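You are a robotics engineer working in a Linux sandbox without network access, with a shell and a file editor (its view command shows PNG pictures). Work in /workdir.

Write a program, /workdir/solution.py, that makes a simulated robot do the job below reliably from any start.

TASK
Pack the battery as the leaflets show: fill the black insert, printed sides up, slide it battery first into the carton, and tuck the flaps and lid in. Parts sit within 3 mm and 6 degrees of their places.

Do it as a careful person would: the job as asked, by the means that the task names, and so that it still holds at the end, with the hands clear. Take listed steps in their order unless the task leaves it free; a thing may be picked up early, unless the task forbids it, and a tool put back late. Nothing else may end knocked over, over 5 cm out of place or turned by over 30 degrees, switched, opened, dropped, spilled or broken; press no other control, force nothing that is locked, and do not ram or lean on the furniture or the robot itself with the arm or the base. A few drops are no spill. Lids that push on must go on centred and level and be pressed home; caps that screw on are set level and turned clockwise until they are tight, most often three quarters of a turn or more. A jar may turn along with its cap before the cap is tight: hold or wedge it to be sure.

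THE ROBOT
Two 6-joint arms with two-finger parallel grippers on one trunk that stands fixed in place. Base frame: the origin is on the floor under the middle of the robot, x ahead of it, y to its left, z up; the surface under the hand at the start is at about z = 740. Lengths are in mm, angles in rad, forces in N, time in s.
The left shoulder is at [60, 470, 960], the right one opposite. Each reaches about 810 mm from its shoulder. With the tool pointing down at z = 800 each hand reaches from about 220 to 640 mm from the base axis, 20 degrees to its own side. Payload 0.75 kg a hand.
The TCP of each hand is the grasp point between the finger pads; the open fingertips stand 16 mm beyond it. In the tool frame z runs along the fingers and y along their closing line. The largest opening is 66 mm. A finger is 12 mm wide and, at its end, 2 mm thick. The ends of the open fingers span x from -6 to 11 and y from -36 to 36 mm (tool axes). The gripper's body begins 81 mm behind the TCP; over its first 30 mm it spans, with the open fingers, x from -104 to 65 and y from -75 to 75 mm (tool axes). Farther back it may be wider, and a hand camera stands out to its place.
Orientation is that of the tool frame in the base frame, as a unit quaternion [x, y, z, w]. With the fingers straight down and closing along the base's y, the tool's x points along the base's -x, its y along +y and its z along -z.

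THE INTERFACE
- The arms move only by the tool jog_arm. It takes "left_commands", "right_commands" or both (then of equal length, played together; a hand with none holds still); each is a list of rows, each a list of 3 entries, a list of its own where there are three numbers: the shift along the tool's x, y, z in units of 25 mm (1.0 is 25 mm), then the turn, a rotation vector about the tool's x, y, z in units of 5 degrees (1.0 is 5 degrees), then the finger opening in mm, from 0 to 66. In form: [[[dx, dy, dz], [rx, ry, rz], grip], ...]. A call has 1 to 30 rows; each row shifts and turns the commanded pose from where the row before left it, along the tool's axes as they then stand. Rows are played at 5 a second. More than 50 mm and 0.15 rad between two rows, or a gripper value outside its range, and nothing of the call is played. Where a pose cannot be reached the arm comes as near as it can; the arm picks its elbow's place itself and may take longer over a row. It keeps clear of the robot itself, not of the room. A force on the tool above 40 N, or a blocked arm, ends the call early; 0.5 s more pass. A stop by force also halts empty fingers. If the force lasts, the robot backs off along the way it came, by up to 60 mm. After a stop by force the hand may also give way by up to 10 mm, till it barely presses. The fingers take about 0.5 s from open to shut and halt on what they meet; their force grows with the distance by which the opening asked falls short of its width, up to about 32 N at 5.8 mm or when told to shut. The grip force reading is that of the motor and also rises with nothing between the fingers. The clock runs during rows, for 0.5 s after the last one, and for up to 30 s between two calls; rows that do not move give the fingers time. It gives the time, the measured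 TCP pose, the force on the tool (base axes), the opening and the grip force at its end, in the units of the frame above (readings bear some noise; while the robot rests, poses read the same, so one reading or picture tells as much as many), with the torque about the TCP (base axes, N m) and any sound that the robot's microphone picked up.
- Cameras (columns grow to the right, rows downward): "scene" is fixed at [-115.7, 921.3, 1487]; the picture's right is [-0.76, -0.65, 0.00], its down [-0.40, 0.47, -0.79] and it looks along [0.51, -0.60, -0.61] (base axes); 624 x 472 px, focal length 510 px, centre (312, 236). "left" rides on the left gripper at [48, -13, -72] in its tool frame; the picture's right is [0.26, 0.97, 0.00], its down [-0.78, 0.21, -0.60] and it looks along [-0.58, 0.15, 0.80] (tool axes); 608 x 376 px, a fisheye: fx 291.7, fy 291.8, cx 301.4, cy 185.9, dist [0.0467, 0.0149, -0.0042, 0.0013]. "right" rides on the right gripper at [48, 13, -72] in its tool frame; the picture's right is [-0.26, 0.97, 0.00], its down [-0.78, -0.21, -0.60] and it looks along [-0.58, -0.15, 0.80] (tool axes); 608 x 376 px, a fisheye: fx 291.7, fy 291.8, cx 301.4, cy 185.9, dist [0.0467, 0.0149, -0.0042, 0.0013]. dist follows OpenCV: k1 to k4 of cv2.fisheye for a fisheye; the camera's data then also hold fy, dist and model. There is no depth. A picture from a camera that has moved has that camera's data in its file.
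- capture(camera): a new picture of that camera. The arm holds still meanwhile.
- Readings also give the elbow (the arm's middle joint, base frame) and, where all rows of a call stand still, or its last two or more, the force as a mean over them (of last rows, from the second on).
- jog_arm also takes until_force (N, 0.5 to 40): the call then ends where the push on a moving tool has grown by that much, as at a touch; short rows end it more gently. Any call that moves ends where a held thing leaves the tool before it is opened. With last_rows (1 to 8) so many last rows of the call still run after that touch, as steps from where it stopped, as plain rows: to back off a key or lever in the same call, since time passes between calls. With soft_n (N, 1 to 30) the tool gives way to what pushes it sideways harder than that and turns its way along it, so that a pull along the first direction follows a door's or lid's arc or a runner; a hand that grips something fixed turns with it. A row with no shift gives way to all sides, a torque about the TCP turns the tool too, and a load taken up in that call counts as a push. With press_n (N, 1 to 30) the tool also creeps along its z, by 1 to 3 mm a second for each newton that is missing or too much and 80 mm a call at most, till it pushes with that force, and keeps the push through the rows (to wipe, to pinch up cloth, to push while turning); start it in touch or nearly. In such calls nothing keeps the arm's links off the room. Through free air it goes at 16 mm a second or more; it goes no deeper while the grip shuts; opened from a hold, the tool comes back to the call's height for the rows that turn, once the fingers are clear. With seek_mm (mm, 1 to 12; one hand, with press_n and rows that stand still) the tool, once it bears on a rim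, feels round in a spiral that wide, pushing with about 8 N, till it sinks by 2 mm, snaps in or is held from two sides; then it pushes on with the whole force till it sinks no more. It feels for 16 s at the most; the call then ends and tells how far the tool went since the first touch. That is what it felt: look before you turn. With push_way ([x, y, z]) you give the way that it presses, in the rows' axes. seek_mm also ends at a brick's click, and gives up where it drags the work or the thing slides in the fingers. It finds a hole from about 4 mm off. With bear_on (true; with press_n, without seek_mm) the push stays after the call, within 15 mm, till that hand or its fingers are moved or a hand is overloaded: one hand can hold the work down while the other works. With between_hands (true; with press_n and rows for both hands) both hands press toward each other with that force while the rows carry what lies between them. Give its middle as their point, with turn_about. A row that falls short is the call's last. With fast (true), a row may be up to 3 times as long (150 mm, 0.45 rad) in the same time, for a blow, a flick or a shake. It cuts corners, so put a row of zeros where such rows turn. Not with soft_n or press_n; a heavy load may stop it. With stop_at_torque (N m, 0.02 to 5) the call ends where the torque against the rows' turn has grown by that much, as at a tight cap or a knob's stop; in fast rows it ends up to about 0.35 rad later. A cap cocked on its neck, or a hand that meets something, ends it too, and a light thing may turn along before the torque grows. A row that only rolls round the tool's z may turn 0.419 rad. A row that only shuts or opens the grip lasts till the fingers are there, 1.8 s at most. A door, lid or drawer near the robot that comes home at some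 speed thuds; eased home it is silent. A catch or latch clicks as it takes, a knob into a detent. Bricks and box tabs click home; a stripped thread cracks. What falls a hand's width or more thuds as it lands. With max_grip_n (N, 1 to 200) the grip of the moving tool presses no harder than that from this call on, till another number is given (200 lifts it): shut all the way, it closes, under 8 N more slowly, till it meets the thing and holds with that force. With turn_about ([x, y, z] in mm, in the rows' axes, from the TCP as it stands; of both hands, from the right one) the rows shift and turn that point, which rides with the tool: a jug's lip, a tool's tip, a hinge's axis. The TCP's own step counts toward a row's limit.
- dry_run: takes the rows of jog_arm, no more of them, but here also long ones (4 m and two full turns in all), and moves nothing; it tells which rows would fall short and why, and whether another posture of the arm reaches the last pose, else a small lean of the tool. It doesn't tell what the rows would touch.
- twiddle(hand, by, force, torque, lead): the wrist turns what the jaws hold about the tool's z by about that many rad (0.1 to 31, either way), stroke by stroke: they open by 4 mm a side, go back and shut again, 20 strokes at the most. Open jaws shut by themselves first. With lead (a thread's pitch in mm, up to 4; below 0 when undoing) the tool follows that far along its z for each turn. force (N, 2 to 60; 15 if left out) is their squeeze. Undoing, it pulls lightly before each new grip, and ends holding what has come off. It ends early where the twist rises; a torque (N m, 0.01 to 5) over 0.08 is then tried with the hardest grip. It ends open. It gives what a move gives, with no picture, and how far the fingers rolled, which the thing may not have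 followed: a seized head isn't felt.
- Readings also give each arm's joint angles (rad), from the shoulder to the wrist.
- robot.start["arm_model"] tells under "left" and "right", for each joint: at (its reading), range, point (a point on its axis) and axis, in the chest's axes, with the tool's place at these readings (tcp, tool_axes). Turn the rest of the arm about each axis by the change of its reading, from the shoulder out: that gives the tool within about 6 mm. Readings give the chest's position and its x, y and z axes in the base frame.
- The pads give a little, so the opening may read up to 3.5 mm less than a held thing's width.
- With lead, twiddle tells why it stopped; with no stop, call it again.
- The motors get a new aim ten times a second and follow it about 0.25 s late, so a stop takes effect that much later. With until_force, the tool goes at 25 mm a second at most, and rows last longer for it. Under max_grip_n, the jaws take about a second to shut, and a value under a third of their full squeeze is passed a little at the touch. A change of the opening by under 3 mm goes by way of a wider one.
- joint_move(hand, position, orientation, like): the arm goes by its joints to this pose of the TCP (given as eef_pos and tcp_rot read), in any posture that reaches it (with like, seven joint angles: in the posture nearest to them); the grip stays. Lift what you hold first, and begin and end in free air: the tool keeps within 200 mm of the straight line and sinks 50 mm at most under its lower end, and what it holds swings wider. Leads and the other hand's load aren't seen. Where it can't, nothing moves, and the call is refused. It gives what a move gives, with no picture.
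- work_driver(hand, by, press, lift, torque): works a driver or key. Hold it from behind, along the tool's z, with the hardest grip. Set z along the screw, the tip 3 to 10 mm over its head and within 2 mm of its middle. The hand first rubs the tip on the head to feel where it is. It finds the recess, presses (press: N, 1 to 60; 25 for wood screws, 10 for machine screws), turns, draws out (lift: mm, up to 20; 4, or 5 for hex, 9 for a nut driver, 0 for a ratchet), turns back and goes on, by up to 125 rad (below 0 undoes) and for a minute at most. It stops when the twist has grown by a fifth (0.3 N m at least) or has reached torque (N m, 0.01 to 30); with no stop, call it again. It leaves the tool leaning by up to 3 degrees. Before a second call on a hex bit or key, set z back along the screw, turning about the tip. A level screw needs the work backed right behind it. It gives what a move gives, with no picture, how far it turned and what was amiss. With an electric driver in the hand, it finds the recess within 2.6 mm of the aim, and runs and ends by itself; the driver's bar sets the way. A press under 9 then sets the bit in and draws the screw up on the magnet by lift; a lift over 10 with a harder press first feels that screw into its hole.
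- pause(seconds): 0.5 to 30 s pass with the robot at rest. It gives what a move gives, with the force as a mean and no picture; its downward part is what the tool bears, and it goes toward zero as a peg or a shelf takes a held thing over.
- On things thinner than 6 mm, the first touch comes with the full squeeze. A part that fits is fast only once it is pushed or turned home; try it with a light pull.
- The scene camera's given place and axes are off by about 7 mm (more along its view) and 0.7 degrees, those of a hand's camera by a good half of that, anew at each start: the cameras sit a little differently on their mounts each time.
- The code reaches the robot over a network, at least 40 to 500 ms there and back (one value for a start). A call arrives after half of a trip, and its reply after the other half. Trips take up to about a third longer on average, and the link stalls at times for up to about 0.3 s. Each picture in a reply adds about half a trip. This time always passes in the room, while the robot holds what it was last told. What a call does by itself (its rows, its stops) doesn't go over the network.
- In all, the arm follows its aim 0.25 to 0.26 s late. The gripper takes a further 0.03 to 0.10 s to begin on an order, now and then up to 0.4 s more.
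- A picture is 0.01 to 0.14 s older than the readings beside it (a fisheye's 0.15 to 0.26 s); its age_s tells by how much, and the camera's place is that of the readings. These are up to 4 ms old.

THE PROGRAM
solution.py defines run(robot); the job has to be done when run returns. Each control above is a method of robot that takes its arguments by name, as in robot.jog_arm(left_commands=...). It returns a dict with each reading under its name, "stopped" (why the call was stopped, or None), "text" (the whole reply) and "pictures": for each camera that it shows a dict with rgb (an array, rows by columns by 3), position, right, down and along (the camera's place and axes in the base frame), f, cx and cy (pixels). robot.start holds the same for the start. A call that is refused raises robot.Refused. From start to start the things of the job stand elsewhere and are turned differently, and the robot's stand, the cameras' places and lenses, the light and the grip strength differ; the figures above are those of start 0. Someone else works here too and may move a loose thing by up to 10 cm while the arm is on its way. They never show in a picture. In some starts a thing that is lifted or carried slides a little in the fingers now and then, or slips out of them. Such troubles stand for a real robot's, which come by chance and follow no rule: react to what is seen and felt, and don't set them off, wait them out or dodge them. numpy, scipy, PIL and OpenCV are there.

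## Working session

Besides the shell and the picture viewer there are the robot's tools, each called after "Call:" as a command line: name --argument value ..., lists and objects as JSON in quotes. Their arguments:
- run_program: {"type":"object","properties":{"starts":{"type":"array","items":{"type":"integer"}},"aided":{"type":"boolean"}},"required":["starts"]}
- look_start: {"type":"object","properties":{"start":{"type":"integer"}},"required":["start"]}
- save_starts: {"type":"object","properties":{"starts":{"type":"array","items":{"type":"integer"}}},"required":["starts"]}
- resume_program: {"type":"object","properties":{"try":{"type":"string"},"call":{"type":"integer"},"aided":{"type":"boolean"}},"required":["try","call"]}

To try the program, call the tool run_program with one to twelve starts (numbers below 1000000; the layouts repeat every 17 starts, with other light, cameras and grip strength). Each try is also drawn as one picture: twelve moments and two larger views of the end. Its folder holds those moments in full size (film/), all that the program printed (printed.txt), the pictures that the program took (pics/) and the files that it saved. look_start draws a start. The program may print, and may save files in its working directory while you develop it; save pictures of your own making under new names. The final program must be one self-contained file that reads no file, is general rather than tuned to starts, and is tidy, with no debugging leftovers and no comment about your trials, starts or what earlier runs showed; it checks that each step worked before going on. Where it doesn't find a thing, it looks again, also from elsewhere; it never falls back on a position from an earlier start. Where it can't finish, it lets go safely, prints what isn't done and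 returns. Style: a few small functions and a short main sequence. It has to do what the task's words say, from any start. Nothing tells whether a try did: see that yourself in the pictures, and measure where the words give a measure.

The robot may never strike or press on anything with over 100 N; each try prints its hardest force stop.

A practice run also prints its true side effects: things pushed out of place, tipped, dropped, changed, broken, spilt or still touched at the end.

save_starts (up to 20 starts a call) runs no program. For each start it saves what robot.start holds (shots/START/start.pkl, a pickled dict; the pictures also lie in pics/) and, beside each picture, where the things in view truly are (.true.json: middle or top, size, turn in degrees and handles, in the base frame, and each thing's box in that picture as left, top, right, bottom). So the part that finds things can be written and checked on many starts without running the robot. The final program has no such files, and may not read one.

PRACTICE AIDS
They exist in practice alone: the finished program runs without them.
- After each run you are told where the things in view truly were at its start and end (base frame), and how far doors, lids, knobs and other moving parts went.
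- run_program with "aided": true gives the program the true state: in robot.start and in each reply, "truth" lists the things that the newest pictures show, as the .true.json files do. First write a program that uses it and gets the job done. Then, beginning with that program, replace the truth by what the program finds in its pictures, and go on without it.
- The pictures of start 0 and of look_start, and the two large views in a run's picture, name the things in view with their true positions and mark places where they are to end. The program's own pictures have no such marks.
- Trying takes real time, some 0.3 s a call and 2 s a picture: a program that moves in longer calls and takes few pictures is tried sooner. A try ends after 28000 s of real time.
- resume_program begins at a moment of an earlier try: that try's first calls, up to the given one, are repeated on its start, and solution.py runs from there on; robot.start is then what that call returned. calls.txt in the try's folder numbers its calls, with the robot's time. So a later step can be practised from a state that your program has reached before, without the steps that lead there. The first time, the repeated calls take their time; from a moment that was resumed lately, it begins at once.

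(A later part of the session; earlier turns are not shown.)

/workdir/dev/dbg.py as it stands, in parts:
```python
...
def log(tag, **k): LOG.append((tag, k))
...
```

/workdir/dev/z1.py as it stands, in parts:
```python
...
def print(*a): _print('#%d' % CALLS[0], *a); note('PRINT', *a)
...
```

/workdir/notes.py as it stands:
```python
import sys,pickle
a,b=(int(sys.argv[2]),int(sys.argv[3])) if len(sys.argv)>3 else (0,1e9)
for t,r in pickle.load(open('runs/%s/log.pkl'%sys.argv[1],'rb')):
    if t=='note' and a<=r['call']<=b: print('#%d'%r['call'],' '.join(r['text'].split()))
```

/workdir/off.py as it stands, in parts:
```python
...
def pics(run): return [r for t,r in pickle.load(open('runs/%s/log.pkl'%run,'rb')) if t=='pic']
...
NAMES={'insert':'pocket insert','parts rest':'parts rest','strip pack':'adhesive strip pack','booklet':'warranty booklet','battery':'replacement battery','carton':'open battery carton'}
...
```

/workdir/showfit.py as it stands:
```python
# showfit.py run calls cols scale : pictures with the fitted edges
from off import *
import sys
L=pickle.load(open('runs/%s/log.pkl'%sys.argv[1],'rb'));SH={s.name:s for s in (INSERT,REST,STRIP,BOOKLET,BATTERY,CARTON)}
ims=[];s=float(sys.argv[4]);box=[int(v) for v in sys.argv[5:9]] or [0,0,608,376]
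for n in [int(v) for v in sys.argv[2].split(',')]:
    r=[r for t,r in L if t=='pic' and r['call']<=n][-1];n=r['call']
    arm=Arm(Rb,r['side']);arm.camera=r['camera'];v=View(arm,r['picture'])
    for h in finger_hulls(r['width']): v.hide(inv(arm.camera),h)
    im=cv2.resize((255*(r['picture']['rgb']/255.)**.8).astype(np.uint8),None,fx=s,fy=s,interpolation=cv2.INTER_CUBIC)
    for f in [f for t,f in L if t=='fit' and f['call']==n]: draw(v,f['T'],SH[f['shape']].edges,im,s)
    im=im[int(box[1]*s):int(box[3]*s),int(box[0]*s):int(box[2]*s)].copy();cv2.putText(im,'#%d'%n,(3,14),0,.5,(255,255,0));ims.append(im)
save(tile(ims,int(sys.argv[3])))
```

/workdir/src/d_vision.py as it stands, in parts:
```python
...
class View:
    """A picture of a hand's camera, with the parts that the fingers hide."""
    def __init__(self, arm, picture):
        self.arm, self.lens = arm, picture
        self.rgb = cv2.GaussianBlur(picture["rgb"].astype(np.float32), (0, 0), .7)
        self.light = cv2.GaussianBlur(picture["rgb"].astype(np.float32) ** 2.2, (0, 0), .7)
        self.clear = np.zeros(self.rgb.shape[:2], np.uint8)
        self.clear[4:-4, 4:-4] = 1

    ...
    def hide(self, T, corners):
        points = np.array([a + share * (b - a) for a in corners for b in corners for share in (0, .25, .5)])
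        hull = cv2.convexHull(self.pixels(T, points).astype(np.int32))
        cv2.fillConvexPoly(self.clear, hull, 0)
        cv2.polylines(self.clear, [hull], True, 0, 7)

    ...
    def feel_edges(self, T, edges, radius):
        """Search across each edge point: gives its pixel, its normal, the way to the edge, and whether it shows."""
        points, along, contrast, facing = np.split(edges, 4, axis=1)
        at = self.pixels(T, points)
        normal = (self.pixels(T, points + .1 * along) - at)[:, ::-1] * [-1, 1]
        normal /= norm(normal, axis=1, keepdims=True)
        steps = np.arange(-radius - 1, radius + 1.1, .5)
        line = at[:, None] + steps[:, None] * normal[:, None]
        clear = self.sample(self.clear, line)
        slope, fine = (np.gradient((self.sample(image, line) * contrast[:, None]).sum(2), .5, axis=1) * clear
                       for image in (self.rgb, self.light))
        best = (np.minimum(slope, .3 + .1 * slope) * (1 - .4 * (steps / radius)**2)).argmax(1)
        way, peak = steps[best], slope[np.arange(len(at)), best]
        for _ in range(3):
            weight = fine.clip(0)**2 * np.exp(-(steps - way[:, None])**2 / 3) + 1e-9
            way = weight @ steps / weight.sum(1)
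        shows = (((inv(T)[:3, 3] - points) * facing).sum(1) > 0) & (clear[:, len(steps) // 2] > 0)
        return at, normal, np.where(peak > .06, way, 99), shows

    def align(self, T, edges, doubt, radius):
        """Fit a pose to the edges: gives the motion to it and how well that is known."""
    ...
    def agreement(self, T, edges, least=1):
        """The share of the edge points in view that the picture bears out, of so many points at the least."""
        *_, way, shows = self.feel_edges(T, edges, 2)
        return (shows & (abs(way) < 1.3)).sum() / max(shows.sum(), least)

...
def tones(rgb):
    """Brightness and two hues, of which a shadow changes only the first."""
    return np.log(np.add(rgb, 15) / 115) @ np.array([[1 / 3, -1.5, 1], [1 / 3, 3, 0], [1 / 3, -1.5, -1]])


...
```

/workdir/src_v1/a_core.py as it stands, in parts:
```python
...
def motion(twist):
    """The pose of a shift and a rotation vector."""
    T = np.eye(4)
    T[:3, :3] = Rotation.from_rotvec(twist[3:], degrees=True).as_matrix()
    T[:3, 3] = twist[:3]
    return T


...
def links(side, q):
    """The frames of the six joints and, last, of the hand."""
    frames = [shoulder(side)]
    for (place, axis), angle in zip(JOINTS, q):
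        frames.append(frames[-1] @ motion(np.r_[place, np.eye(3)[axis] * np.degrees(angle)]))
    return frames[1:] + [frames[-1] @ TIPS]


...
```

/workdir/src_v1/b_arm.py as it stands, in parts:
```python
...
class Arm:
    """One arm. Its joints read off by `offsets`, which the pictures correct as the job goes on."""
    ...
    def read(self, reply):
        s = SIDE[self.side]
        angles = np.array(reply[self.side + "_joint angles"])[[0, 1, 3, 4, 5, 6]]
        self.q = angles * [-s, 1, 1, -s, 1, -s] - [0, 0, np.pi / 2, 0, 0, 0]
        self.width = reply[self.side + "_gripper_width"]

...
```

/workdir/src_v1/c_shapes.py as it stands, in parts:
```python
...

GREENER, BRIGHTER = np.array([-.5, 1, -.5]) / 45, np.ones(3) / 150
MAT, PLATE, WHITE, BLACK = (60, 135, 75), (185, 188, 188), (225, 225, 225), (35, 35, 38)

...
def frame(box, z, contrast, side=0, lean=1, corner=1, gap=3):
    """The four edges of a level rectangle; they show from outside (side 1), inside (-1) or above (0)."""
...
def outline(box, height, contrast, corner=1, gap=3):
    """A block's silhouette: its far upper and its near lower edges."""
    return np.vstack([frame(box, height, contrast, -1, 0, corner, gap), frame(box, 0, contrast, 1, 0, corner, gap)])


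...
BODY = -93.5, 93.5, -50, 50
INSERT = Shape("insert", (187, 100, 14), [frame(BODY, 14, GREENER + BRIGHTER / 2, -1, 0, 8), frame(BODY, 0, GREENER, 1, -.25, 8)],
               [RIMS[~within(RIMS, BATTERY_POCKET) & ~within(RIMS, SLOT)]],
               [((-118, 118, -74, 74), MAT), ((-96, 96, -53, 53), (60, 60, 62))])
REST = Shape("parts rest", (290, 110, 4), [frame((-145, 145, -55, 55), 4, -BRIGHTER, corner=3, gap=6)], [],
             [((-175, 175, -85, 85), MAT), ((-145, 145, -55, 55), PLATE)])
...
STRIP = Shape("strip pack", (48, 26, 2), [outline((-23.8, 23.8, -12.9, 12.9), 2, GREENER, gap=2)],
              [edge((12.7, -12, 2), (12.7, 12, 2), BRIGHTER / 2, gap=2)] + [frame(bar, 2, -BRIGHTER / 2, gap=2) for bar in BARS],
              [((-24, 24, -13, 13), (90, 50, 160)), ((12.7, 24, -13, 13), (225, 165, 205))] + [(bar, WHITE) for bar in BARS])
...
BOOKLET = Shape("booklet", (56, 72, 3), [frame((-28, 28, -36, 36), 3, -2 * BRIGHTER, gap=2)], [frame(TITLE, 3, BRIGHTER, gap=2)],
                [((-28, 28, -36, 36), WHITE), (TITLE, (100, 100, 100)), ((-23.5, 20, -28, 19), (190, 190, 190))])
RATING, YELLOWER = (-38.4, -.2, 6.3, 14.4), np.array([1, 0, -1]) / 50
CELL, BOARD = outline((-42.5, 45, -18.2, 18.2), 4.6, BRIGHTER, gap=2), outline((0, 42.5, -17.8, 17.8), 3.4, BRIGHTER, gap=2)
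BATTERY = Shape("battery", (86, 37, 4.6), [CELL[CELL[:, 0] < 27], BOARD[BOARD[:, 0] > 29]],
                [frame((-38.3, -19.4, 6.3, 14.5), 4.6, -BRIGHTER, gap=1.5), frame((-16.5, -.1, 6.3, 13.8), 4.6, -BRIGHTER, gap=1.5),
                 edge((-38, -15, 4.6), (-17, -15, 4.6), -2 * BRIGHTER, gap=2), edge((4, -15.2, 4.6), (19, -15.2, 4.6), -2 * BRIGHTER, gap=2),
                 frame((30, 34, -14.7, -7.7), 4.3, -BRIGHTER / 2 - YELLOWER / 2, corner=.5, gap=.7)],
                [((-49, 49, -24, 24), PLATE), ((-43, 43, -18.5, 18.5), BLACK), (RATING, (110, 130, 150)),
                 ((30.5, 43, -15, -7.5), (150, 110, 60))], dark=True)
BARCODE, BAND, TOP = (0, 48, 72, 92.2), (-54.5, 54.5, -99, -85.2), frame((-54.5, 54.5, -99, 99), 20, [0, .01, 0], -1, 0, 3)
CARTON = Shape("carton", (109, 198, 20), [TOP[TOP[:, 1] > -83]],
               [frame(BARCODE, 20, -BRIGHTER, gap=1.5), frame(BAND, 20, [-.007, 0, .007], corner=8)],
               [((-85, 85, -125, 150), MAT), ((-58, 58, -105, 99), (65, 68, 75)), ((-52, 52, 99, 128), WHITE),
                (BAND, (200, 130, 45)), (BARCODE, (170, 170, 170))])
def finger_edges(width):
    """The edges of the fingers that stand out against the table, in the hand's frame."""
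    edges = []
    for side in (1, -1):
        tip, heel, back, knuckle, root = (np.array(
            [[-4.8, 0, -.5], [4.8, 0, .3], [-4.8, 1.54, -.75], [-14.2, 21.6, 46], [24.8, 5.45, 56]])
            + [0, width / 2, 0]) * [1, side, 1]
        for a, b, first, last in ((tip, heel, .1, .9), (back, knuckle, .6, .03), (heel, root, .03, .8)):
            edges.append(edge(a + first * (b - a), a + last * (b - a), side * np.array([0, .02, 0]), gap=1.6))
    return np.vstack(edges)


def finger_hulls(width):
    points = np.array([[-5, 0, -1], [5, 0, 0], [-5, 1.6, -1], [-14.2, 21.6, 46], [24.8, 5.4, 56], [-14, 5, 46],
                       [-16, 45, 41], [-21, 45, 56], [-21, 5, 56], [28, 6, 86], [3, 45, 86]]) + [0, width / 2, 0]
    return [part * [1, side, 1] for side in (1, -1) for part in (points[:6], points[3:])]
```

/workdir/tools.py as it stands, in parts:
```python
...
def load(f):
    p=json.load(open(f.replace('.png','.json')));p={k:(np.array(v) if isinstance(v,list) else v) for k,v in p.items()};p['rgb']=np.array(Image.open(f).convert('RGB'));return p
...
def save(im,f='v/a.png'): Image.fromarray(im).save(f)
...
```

View /workdir/v/a.png

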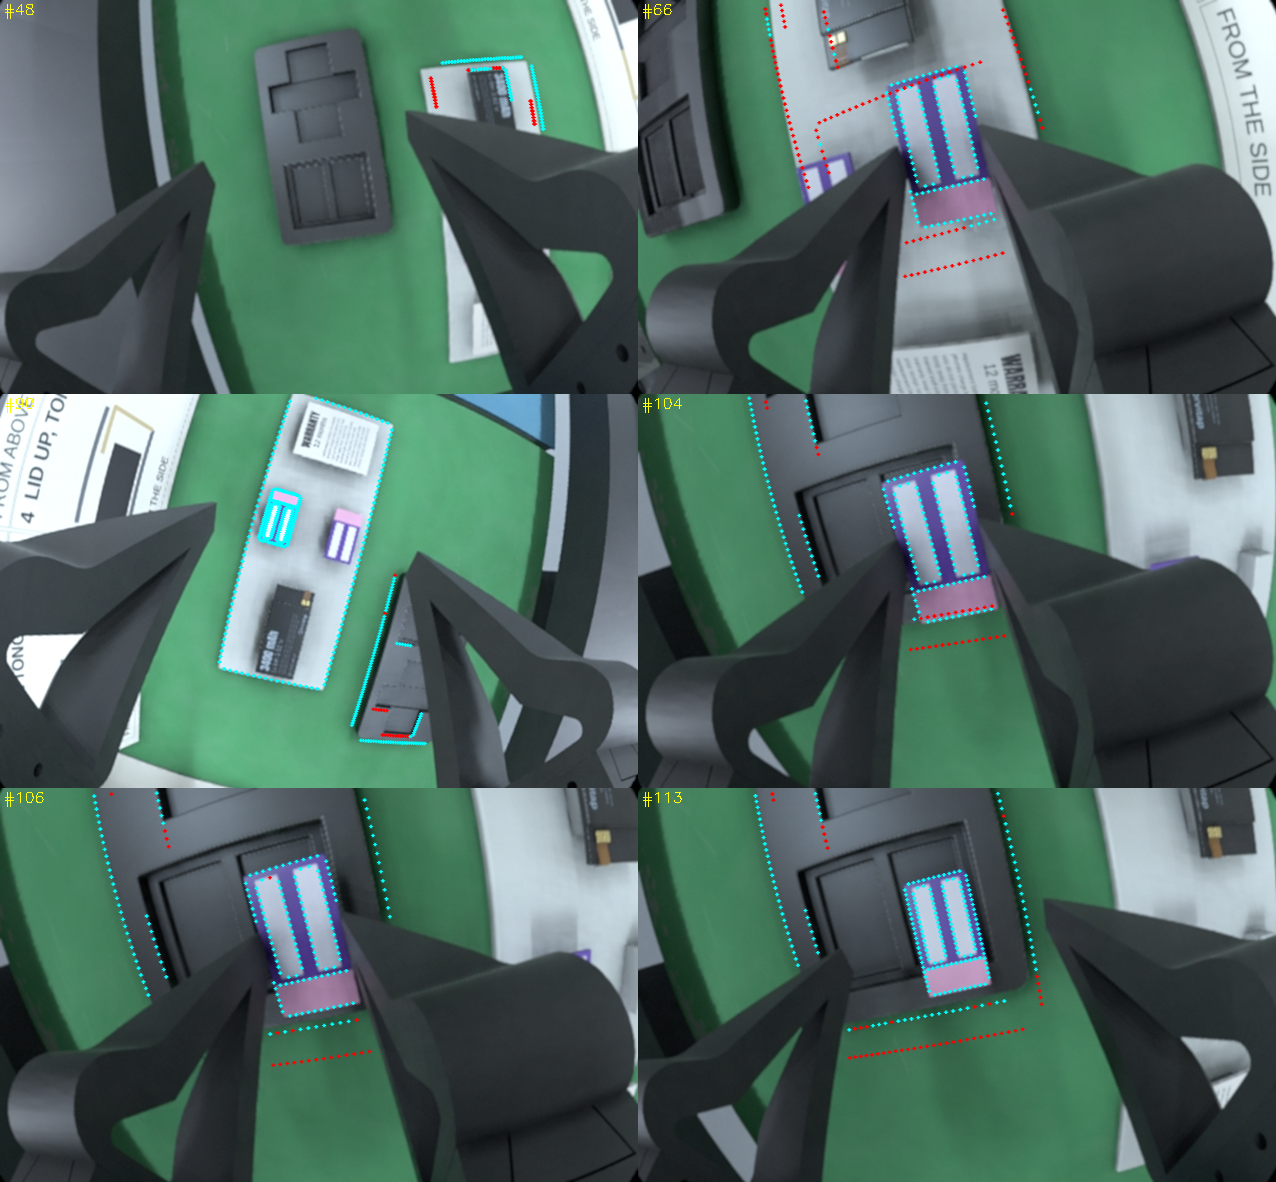

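```bash
cd /workdir; python3 - <<'E'
from off import *
for run in ('020_start0','020_start5'):
    P=pics(run);seen=set()
    for p in P:
        for t in p['truth']:
            if t['name'] in NAMES.values() and 'size' in t:
                k=(t['name'],tuple(t['foot_top_z']),t['centre'][2],tuple(t['size']))
                if k not in seen and t['centre'][2]<756: seen.add(k);print(run,p['call'],k)
E
python3 notes.py 029_start3 0 40 | cut -c1-130; python3 notes.py 029_start4 0 150 | grep -v "track l \(parts\|carton\)" | cut -c1-130 | head -50
```

```text
020_start0 3 ('pocket insert', (740.0, 754.0), 747.0, (187.0, 100.0, 14.0))
020_start0 3 ('parts rest', (740.0, 760.0), 750.0, (290.0, 110.0, 20.0))
020_start0 26 ('pocket insert', (746.0, 762.0), 754.0, (187.0, 100.0, 14.0))
020_start0 47 ('adhesive strip pack', (753.0, 756.0), 755.0, (48.0, 26.0, 2.0))
020_start0 57 ('adhesive strip pack', (744.0, 746.0), 745.0, (48.0, 26.0, 2.0))
020_start0 105 ('warranty booklet', (747.0, 750.0), 749.0, (56.0, 72.0, 3.0))
020_start0 130 ('replacement battery', (747.0, 752.0), 749.0, (86.0, 37.0, 5.0))
020_start5 3 ('pocket insert', (740.0, 754.0), 747.0, (187.0, 100.0, 14.0))
020_start5 3 ('parts rest', (740.0, 760.0), 750.0, (290.0, 110.0, 20.0))
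020_start5 41 ('adhesive strip pack', (744.0, 746.0), 745.0, (48.0, 26.0, 2.0))
020_start5 96 ('warranty booklet', (747.0, 750.0), 749.0, (56.0, 72.0, 3.0))
020_start5 126 ('replacement battery', (747.0, 752.0), 749.0, (86.0, 37.0, 5.0))
#3 track l carton True 214/216 [ 0.03 0.01 -12.39 -1.75 2.22 0.02]
#3 track l carton True 214/216 [ 0.61 0.22 -0. 0.13 0.16 0.05]
#4 track l carton True 215/217 [ 0.2 -0.71 -0.48 -0.02 0.13 -0.07]
#6 track l carton False 53/164 [-0.13 7.76 0.6 0.01 0.1 0.13]
#8 track l carton False 39/102 [ 0.73 2.88 0.52 -0.02 0.05 0.46]
#12 track l carton False 40/117 [-1.94 9.81 0.61 -0.05 0.12 -2.68]
#16 track l carton False 70/205 [ 1.42 7.91 1.04 -0.01 0.16 3.01]
#24 track l carton True 209/211 [-3.06 6.52 3.64 -0.23 0.87 -0.05]
#26 track l carton True 192/194 [ 1.35 -2.37 -1.67 -0.22 -0. 0.38]
#28 track l carton True 174/178 [ 0.79 0.58 -0.45 -0.25 0.09 0.18]
#30 track l carton True 152/174 [-4.37 2.52 3.41 0.1 0.43 -0.92]
#31 PRINT Trying again: the insert was not found
#35 track l carton True 289/304 [-0. 0. -0.98 0.03 -0.17 -0. ]
#35 track l carton True 289/304 [ 0.01 -0.02 -0.04 0.07 -0.01 0.01]
#36 track l carton True 290/304 [-0.02 -0.02 -0.03 0.05 -0.01 -0. ]
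#38 track l carton True 160/167 [ 1.02 0.93 0.31 0.01 0.05 -0.09]
#38 track l insert True 112/158 [ 0. -0. -0.26 0.01 0.04 0. ]
#38 track l insert True 112/158 [ 0.05 -0.04 -0.1 0.02 0.02 -0.01]
#39 track l carton True 156/167 [ 0.13 -0.03 0.14 -0.01 0.01 -0.06]
#39 track l insert True 112/158 [ 0.02 -0.16 -0.18 0.01 0.03 -0.01]
#32 PRINT Trying again: the insert was not found
#67 PRINT Trying again: the insert was not found
#77 track l insert False 131/195 [-0.01 -0.03 -0.03 -0.15 -0.09 0.1 ]
#102 PRINT Trying again: the insert was not found
#103 track l insert False 66/97 [ 1.98 -0.15 0.33 0.02 -0.02 -0.15]
#106 track l insert False 52/78 [ 2.28 -2.54 -0.27 0.06 0.06 -0.15]
#119 track l insert True 148/201 [ 0.01 -0.06 1.17 -0.07 -0.03 -0.13]
#119 track l insert True 149/201 [ 0.26 0.47 0.8 -0.05 -0.01 0.02]
#120 track l insert False 123/199 [-0.58 -1.66 -0.04 -0.03 -0.06 -0.49]
#122 track l insert True 58/58 [ 1.41 1.55 0.11 -0.02 -0. -0.44]
#123 track l insert True 59/59 [ 0.19 0.18 0.07 -0.02 -0. -0.41]
#123 track l strip pack True 146/146 [ 0. -0. 0.2 0.02 -0.01 -0.01]
#123 track l strip pack True 146/146 [-0.01 0. 0.19 0.01 -0.01 0.01]
#124 track l insert True 59/59 [-0.13 -0.1 0.06 -0.01 -0. -0.46]
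#124 track l strip pack True 146/146 [-0. -0. 0.11 0. -0. -0.01]
#124 track l strip pack True 146/146 [ 0. 0.03 0.1 0. -0. -0.01]
#125 track l insert True 58/58 [-0.23 -0.44 0.07 -0.02 -0. -0.58]
#125 track l booklet True 164/164 [-0. 0. -1. -0. 0.11 -0. ]
#125 track l booklet True 164/164 [ 0.21 -0.05 -0.66 0. 0.07 0. ]
#126 track l insert True 58/58 [-0.11 -0.43 0.09 -0.02 -0. -0.37]
#126 track l battery True 184/208 [-0.01 0. -0.26 -0.02 -0.05 -0.01]
#126 track l battery True 185/208 [-0.07 -0.04 -0.23 -0.02 -0.05 0.01]
#129 track l insert True 128/161 [-0.27 -2.66 -0.41 0.02 0.09 -0.55]
#131 track l insert True 100/138 [ 0.26 0.22 -0.02 0.08 0.04 -0.03]
#133 settle 1 [-0.22 0.31 -0.26] [-0.06 -0.08 0. ]
#134 fingers (11, 200) w 16.1 [ 1.13 -0.97 -0.24] F 22.6
#136 hold insert w 16.1 62/82 [ 0.1 -0.62 -0.16 0.3 0.23 -0.05] vs grip [ 0.1 -1.68 0.4 -0.12 0.5 -0.1 ]
#138 hold insert w 16.1 72/81 [-0.09 -0.17 0.04 0.31 -0.05 -0.26] vs grip [ 0.01 -1.86 0.44 0.19 0.44 -0.36]
#140 fingers (21.1,) w 20.9 [-0.01 -0.4 0. ] F 0.2
#142 fingers (66,) w 65.9 [-0.1 -0.15 0.02] F 0.0
#143 track l insert True 136/145 [-1.24 0.53 -0.03 0.18 0.06 -0.06]
#146 track l strip pack True 146/146 [ 0.73 1.58 2. 0.19 -0.13 0.09]
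#148 track l strip pack True 146/146 [-0.56 0.37 0.17 0.01 0.01 0.17]
```

```bash
cd /workdir; python3 showfit.py 029_start4 77,119,131 1 1.1; cp v/a.png v/b.png; python3 showfit.py 029_start3 6,14,38 1 1.1; python3 - <<'E'
from tools import *
save(np.hstack([np.array(Image.open('v/b.png')),np.array(Image.open('v/a.png'))]))
E
```

```text
(no output)
```

View /workdir/v/a.png

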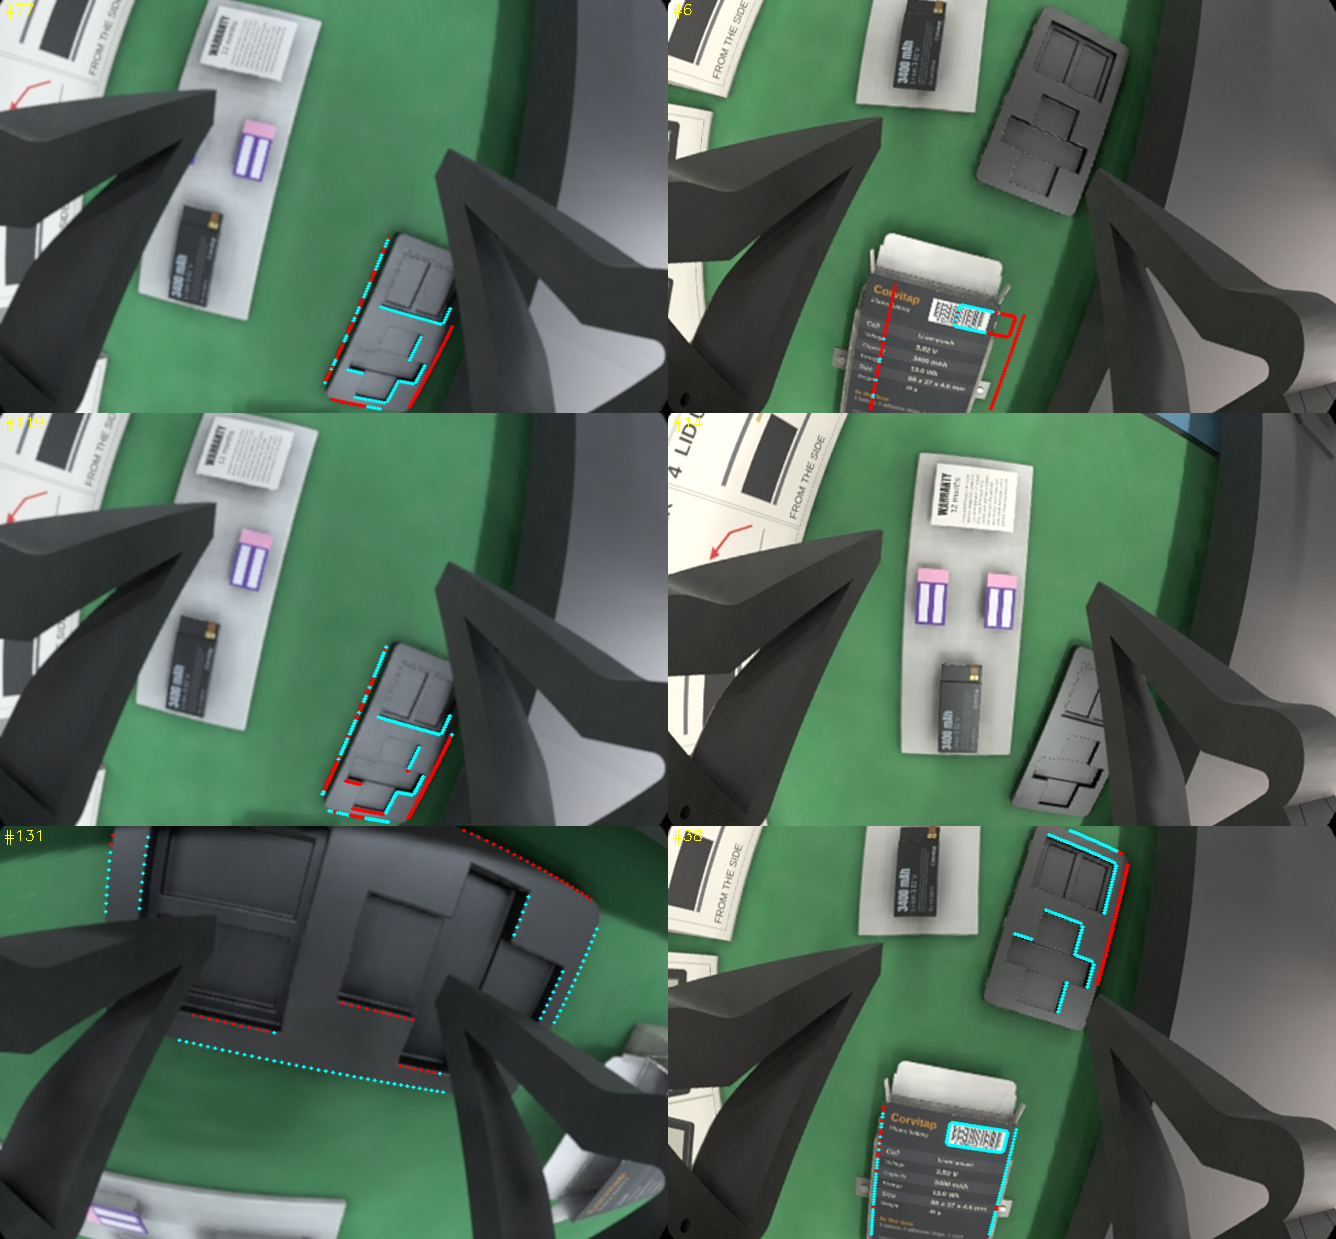

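```bash
cd /workdir; python3 - <<'E'
p='src/c_shapes.py';s=open(p).read()
s=s.replace('''GREENER, BRIGHTER = np.array([-.5, 1, -.5]) / 45, np.ones(3) / 150
''','''RED, GREEN, BLUE, MAT_HUE = np.eye(4)               # the layers of a picture in which edges are sought
GREENER, YELLOWER, BRIGHTER = (GREEN - RED / 2 - BLUE / 2) / 45, (RED - BLUE) / 50, (RED + GREEN + BLUE) / 150
''')
s=s.replace("[frame(BODY, 14, GREENER + BRIGHTER / 2, -1, 0, 8), frame(BODY, 0, GREENER, 1, -.25, 8)]","[outline(BODY, 14, MAT_HUE, 8)]")
s=s.replace("RATING, YELLOWER = (-38.4, -.2, 6.3, 14.4), np.array([1, 0, -1]) / 50","RATING = -38.4, -.2, 6.3, 14.4")
s=s.replace("20, [0, .01, 0], -1","20, GREEN / 100, -1").replace("[-.007, 0, .007]","-.35 * YELLOWER").replace("side * np.array([0, .02, 0])","side * GREEN / 50")
open(p,'w').write(s)
p='src/d_vision.py';s=open(p).read()
s=s.replace('''        self.light = cv2.GaussianBlur(picture["rgb"].astype(np.float32) ** 2.2, (0, 0), .7)
''','''        light = cv2.GaussianBlur(picture["rgb"].astype(np.float32) ** 2.2, (0, 0), .7)
        self.layers = [np.dstack([image, tones(self.rgb)[..., 1]]).astype(np.float32) for image in (self.rgb, light)]
''')
s=s.replace("np.split(edges, 4, axis=1)","np.split(edges, [3, 6, 10], axis=1)").replace("for image in (self.rgb, self.light))","for image in self.layers)")
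open(p,'w').write(s)
E
cat > bench.py <<'E'
# collects logged fits: FITS = (run, call, view, shape, T, ok, pic)
from off import *
import os
SH={s.name:s for s in (INSERT,REST,STRIP,BOOKLET,BATTERY,CARTON)}
def fits(runs,name,ok=True):
    for run in runs:
        L=pickle.load(open('runs/%s/log.pkl'%run,'rb'));p=None;F={}
        for t,r in L:
            if t=='pic' and 'camera' in r: p=r
            if t=='fit' and p and r['call']==p['call']: F.setdefault(p['call'],(p,{}))[1][r['shape']]=r
        for call,(p,f) in F.items():
            if name in f and (f[name]['ok'] or not ok):
                arm=Arm(Rb,p['side']);arm.camera=p['camera'];arm.q=p['q'];arm.offsets=p['offsets'];v=View(arm,p['picture'])
                for h in finger_hulls(p['width']): v.hide(inv(arm.camera),h)
                if p['width']<60:
                    for n in ('strip pack','booklet','battery'):
                        if n in f and n!=name: v.hide(f[n]['T'],SH[n].corners)
                yield run,call,v,f[name]['T'],p
RUNS=['020_start0','020_start5','028_start0']+sorted(os.path.basename(d) for d in glob.glob('runs/029*')+glob.glob('runs/019*'))
E
cat > t17.py <<'E'
from bench import *
D=np.diag([15,15,3,1.5,1.5,8])**2
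R=[];E=INSERT.edges;top=(E[:,2]==14)&(E[:,9]>0);bot=E[:,2]==0;rim=E[:,9]==0
for run,call,v,T,p in fits(RUNS,'insert'):
    T=T@motion(v.align(T,E[~bot],D/20,4)[0])
    at,n,way,shows=v.feel_edges(T,E,4);cam=inv(T)[:3,3]-E[:,:3];mmpx=norm(cam,axis=1)/290
    out=np.cross(E[:,3:6],[0,0,1]);slope=(cam*out).sum(1)/cam[:,2]
    if (shows&~bot&(abs(way)<1)).sum()>90:
        for k in np.where(shows)[0]: R.append((bot[k]*1+rim[k]*2,slope[k],way[k],way[k]*mmpx[k],RUNS.index(run)))
R=np.array(R)
for c,nm in enumerate(('top','bottom','rim')):
    print(nm)
    for a,b in zip([-9,-1,-.6,-.3,-.1,0,.1,.2,.3,.5,.8],[-1,-.6,-.3,-.1,0,.1,.2,.3,.5,.8,9]):
        m=(R[:,0]==c)&(R[:,1]>a)&(R[:,1]<=b)
        if m.sum()>30: f=m&(R[:,2]<50);print('  ',a,b,m.sum(),'found %.2f ok %.2f'%(f.sum()/m.sum(),(m&(abs(R[:,2])<1.3)).sum()/m.sum()),np.percentile(R[f,2],[10,50,90]),np.percentile(R[f,3],[10,50,90]))
E
python3 t17.py
```

```text
top
   -9 -1 748 found 1.00 ok 1.00 [-0.49 -0.12  0.18] [-0.33 -0.08  0.12]
   -1 -0.6 3025 found 1.00 ok 1.00 [-0.38 -0.12  0.19] [-0.41 -0.09  0.14]
   -0.6 -0.3 3335 found 1.00 ok 0.99 [-0.48 -0.09  0.23] [-0.45 -0.08  0.17]
   -0.3 -0.1 3467 found 0.99 ok 0.92 [-0.68 -0.06  0.27] [-0.55 -0.04  0.19]
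   -0.1 0 866 found 1.00 ok 1.00 [-0.32  0.    0.32] [-0.24  0.    0.29]
bottom
   0 0.1 397 found 0.98 ok 0.64 [-1.84 -0.15  1.47] [-1.96 -0.16  0.83]
   0.1 0.2 408 found 1.00 ok 0.54 [-2.58 -1.21 -0.5 ] [-2.86 -1.3  -0.53]
   0.2 0.3 681 found 1.00 ok 0.00 [-4.2  -2.88 -2.12] [-4.53 -3.2  -2.45]
   0.3 0.5 629 found 1.00 ok 0.15 [-4.48 -3.66 -0.9 ] [-5.49 -4.21 -1.04]
   0.5 0.8 313 found 1.00 ok 0.39 [-4.24 -2.4   0.04] [-5.44 -2.85  0.05]
rim
   -9 -1 446 found 1.00 ok 1.00 [-0.31  0.12  0.46] [-0.19  0.08  0.31]
   -1 -0.6 1669 found 1.00 ok 0.99 [-0.43  0.12  0.56] [-0.39  0.08  0.67]
   -0.6 -0.3 3735 found 1.00 ok 0.98 [-0.44  0.06  0.49] [-0.32  0.05  0.4 ]
   -0.3 -0.1 1374 found 0.99 ok 0.96 [-0.38  0.03  0.48] [-0.29  0.02  0.45]
```

```bash
cd /workdir; cat > t17.py <<'E'
from bench import *
D=np.diag([15,15,3,1.5,1.5,8])**2
R=[];E0=INSERT.edges;E0=E0[E0[:,2]>0];E=np.vstack([frame(BODY,14,MAT_HUE,1,0,8),frame(BODY,0,MAT_HUE,1,0,8)]);bot=E[:,2]==0
for run,call,v,T,p in fits(RUNS,'insert'):
    T=T@motion(v.align(T,E0,D/20,4)[0])
    if v.agreement(T,E0,110)<.85: continue
    at,n,way,shows=v.feel_edges(T,E,3);cam=inv(T)[:3,3]-E[:,:3];mmpx=norm(cam,axis=1)/290
    out=np.cross(E[:,3:6],[0,0,1]);slope=(cam*out).sum(1)/cam[:,2]
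    for k in np.where(shows)[0]: R.append((bot[k]*1,slope[k],way[k],way[k]*mmpx[k],RUNS.index(run)))
R=np.array(R)
for c,nm in enumerate(('top','bottom')):
    print(nm)
    for a,b in zip([0,.05,.1,.2,.3,.4,.5,.6,.8],[.05,.1,.2,.3,.4,.5,.6,.8,9]):
        m=(R[:,0]==c)&(R[:,1]>a)&(R[:,1]<=b)
        if m.sum()>10: f=m&(R[:,2]<50);print('  ',a,b,m.sum(),'found %.2f ok %.2f'%(f.sum()/m.sum(),(m&(abs(R[:,2])<1.3)).sum()/m.sum()),np.percentile(R[f,2],[10,50,90]),np.percentile(R[f,3],[10,50,90]))
E
python3 t17.py
```

```text
top
   0 0.05 70 found 1.00 ok 1.00 [0.04 0.23 0.52] [0.04 0.24 0.52]
   0.05 0.1 203 found 1.00 ok 0.59 [-0.18  0.91  3.38] [-0.19  0.92  1.81]
   0.1 0.2 291 found 1.00 ok 0.90 [-0.4   0.81  1.3 ] [-0.42  0.83  1.41]
   0.2 0.3 425 found 1.00 ok 0.93 [-0.32  0.49  1.18] [-0.35  0.53  1.26]
   0.3 0.4 646 found 1.00 ok 0.96 [-0.75 -0.09  0.96] [-0.83 -0.1   1.01]
   0.4 0.5 361 found 1.00 ok 0.90 [-1.29 -0.35  0.39] [-1.45 -0.41  0.45]
   0.5 0.6 302 found 1.00 ok 1.00 [-0.52 -0.14  0.14] [-0.65 -0.16  0.16]
   0.6 0.8 17 found 1.00 ok 0.00 [1.55 1.76 2.06] [2.1  2.42 2.81]
bottom
   0 0.05 72 found 1.00 ok 0.99 [-0.17  0.04  0.23] [-0.18  0.05  0.24]
   0.05 0.1 211 found 1.00 ok 0.69 [-1.26 -0.05  1.76] [-1.48 -0.05  0.95]
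   0.1 0.2 294 found 1.00 ok 0.66 [-2.63 -1.01 -0.45] [-2.92 -1.11 -0.48]
   0.2 0.3 681 found 1.00 ok 0.00 [-3.61 -2.85 -2.11] [-3.94 -3.16 -2.45]
   0.3 0.4 401 found 1.00 ok 0.09 [-3.63 -3.39 -1.58] [-4.57 -3.83 -1.89]
   0.4 0.5 376 found 0.96 ok 0.31 [-3.77 -2.49 -0.25] [-4.38 -2.89 -0.32]
   0.5 0.6 296 found 1.00 ok 0.52 [-3.32 -1.16  0.24] [-4.07 -1.42  0.3 ]
   0.6 0.8 17 found 1.00 ok 0.00 [-3.16 -2.85 -2.6 ] [-4.47 -3.97 -3.63]
```

```bash
cd /workdir; for s in 029_start1 029_start2 029_start3 029_start4 029_start5 029_start6 020_start0 020_start5; do python3 notes.py $s | grep settle | head -9| awk '{printf "%s:%s(%s) ", $1,$3,$6}'; echo; done; python3 - <<'E'
from off import *
np.set_printoptions(precision=1)
def show(run,a,b):
  for t,r in pickle.load(open('runs/%s/log.pkl'%run,'rb')):
    if t=='follow' and a<=r['call']<=b:
        tg=r['path'][-1];print(r['call'],r['side'][0],'step',(tg-r['q0'])[:3]*1e3,'miss',(tg-r['q'])*1e3,(links(r['side'],r['q'])[-1]-links(r['side'],tg)[-1])[:3,3],'trim',r['trim'][0,:5]*1e3,r['trim'][1,:3]*1e3)
show('029_start2',23,33);show('029_start2',53,61)
E
```

```text
#30:1(0.19]) #43:5(0.01]) #68:8(-5.66) #91:12(-0.51) #110:8(-5.45) #134:13(3.11]) 
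#33:9(-1.87]) #61:8(0.2) #99:1(0.15]) #109:2(0.39]) #137:10(2.9) #161:13(6.06]) #175:6(0.37) 
#52:1(-0.46]) #75:1(-0.45]) #83:0(0.07) #108:8(-5.11) #132:13(2.55]) #154:11(-0.22) #173:8(-4.98) 
#133:1(-0.26]) #152:3(-0.24]) #167:7(-0.27) #193:13(-0.85) #227:8(-7.17) 
#24:2(-0.38) #34:2(-0.06) #60:13(5.7) #92:8(-6.44) 
#29:2(0.5) #49:4(0.78) #60:3(0.05]) #80:8(-3.92) #99:8(-6.82) #118:8(-6.62) 
#20:0(0.01]) #40:3(-0.27) #53:5(0.17]) #63:1(0.05) #78:7(-0.29]) #89:1(0.44]) #101:4(-0.05) #112:1(0.22]) #124:5(-0.73) 
#23:3(-0.35]) #37:6(0.13) #50:3(-1.9) #67:9(0.77]) #79:2(-0.54]) #92:5(-0.41]) #103:1(-0.07]) #113:3(0.11) #122:8(0.38]) 
24 l step [-1.1 45.7  7.5] miss [-1.1 -5.3  2.5  4.1 -4.7  0.1] [-0.7  1.2 -2.6] trim [ 0.3  0.4 -1.2 -2.5  0.7] [0.  0.  0.6]
25 l step [-1.1 -5.3  2.5] miss [-1.1  0.7  2.5 -0.9  0.3  0.1] [ 1.2 -0.5  1.2] trim [ 0.1 -0.7 -0.7 -1.7 -0.2] [ 0.1 -0.2  0.7]
26 l step [-1.1  0.7  2.5] miss [-1.1  0.7  2.5  0.1  0.3  0.1] [ 1.  -0.6  1.2] trim [-0.1 -0.5 -0.2 -1.9 -0.1] [ 0.1 -0.2  0.8]
27 l step [-1.1  0.7  2.5] miss [  0.9  -1.3  11.5   0.1 -16.7   0.1] [-0.3  0.   2.4] trim [-0.4 -0.4  0.3 -1.9 -0.1] [ 0.2 -0.2  0.9]
28 l step [ 0.9 -1.3 11.5] miss [-1.1  0.7  4.5  0.1  4.3 -2.9] [ 1.6 -2.   1.9] trim [-0.2 -0.6  2.3 -1.9 -0.1] [ 0.1 -0.2  1.3]
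29 l step [-1.1  0.7  4.5] miss [-1.1 -6.3  4.5  2.1 -7.7 -1.9] [-0.4  1.6 -2.5] trim [-0.4 -0.5  3.2 -1.9  0.7] [ 0.1 -0.3  1.5]
30 l step [-1.1 -6.3  4.5] miss [ 0.9 -5.3  0.5  4.1 -1.7 -1.9] [-1.7  0.6 -3.1] trim [-0.6 -1.7  4.1 -1.9 -0.8] [ 0.1 -0.5  1.7]
31 l step [ 0.9 -5.3  0.5] miss [0.9 0.7 0.5 0.1 4.3 4.1] [-0.  -1.4  0.7] trim [-0.4 -2.8  4.2 -1.1 -1.2] [ 0.1 -0.3  1.7]
32 l step [0.9 0.7 0.5] miss [ 0.9  0.7 -4.5  0.1  0.3 -2.9] [-1.   0.8 -0.9] trim [-0.3 -2.7  4.2 -1.  -0.3] [ 0.1 -0.3  1.7]
53 r step [10.9 45.  -1.7] miss [-2.1  5.  -2.7 -4.5  7.2  5.1] [0.3 2.3 2.9] trim [ 1.2  0.8  0.6 -0.2 -0.6] [-0.1  0.2 -0.5]
54 r step [-2.1  5.  -2.7] miss [-2.1  2.  -2.7 -0.5  6.2  4.1] [-0.1  1.3  0.7] trim [ 0.8  1.9  0.1 -1.1  0.9] [-0.1  0.4 -0.4]
55 r step [-2.1  2.  -2.7] miss [ 3.9 -2.  -2.7  2.5  2.2  5.1] [ 1.4 -2.7 -2.2] trim [ 0.4  2.3 -0.4 -1.2  2.1] [-0.1  0.5 -0.3]
56 r step [ 3.9 -2.  -2.7] miss [ 1.9  0.  -2.7  4.5 -0.8  0.1] [ 0.4 -2.  -1.2] trim [ 1.2  1.9 -1.  -1.2  2.6] [-0.2  0.4 -0.2]
57 r step [ 1.9  0.  -2.7] miss [-0.1  0.  -2.7  4.5 -0.8 -1.9] [-0.5 -1.1 -1.2] trim [ 1.6  1.9 -1.5 -0.4  2.4] [-0.1  0.4 -0.1]
58 r step [-0.1  0.  -2.7] miss [-0.1  0.   3.3  2.5 -0.8 -1.9] [0.8 0.3 1. ] trim [ 1.5  1.9 -2.   0.5  2.3] [-0.1  0.4  0. ]
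59 r step [-0.1  0.   3.3] miss [-0.1  0.   3.3  1.5 -4.8 -1.9] [-0.1  0.1  0.8] trim [ 1.5  1.9 -1.4  1.   2.1] [-0.1  0.4 -0.1]
60 r step [-0.1  0.   3.3] miss [-0.1  0.   9.3 -0.5 -6.8  0.1] [0.8 1.3 2.9] trim [ 1.5  1.9 -0.7  1.3  1.2] [-0.1  0.4  0. ]
61 r step [-0.1  0.   9.3] miss [-0.1  0.   0.3 -2.5 -2.8  4.1] [-0.7  0.2  0.2] trim [ 1.5  1.9  1.2  1.2 -0.2] [-0.1  0.4  0.4]
```

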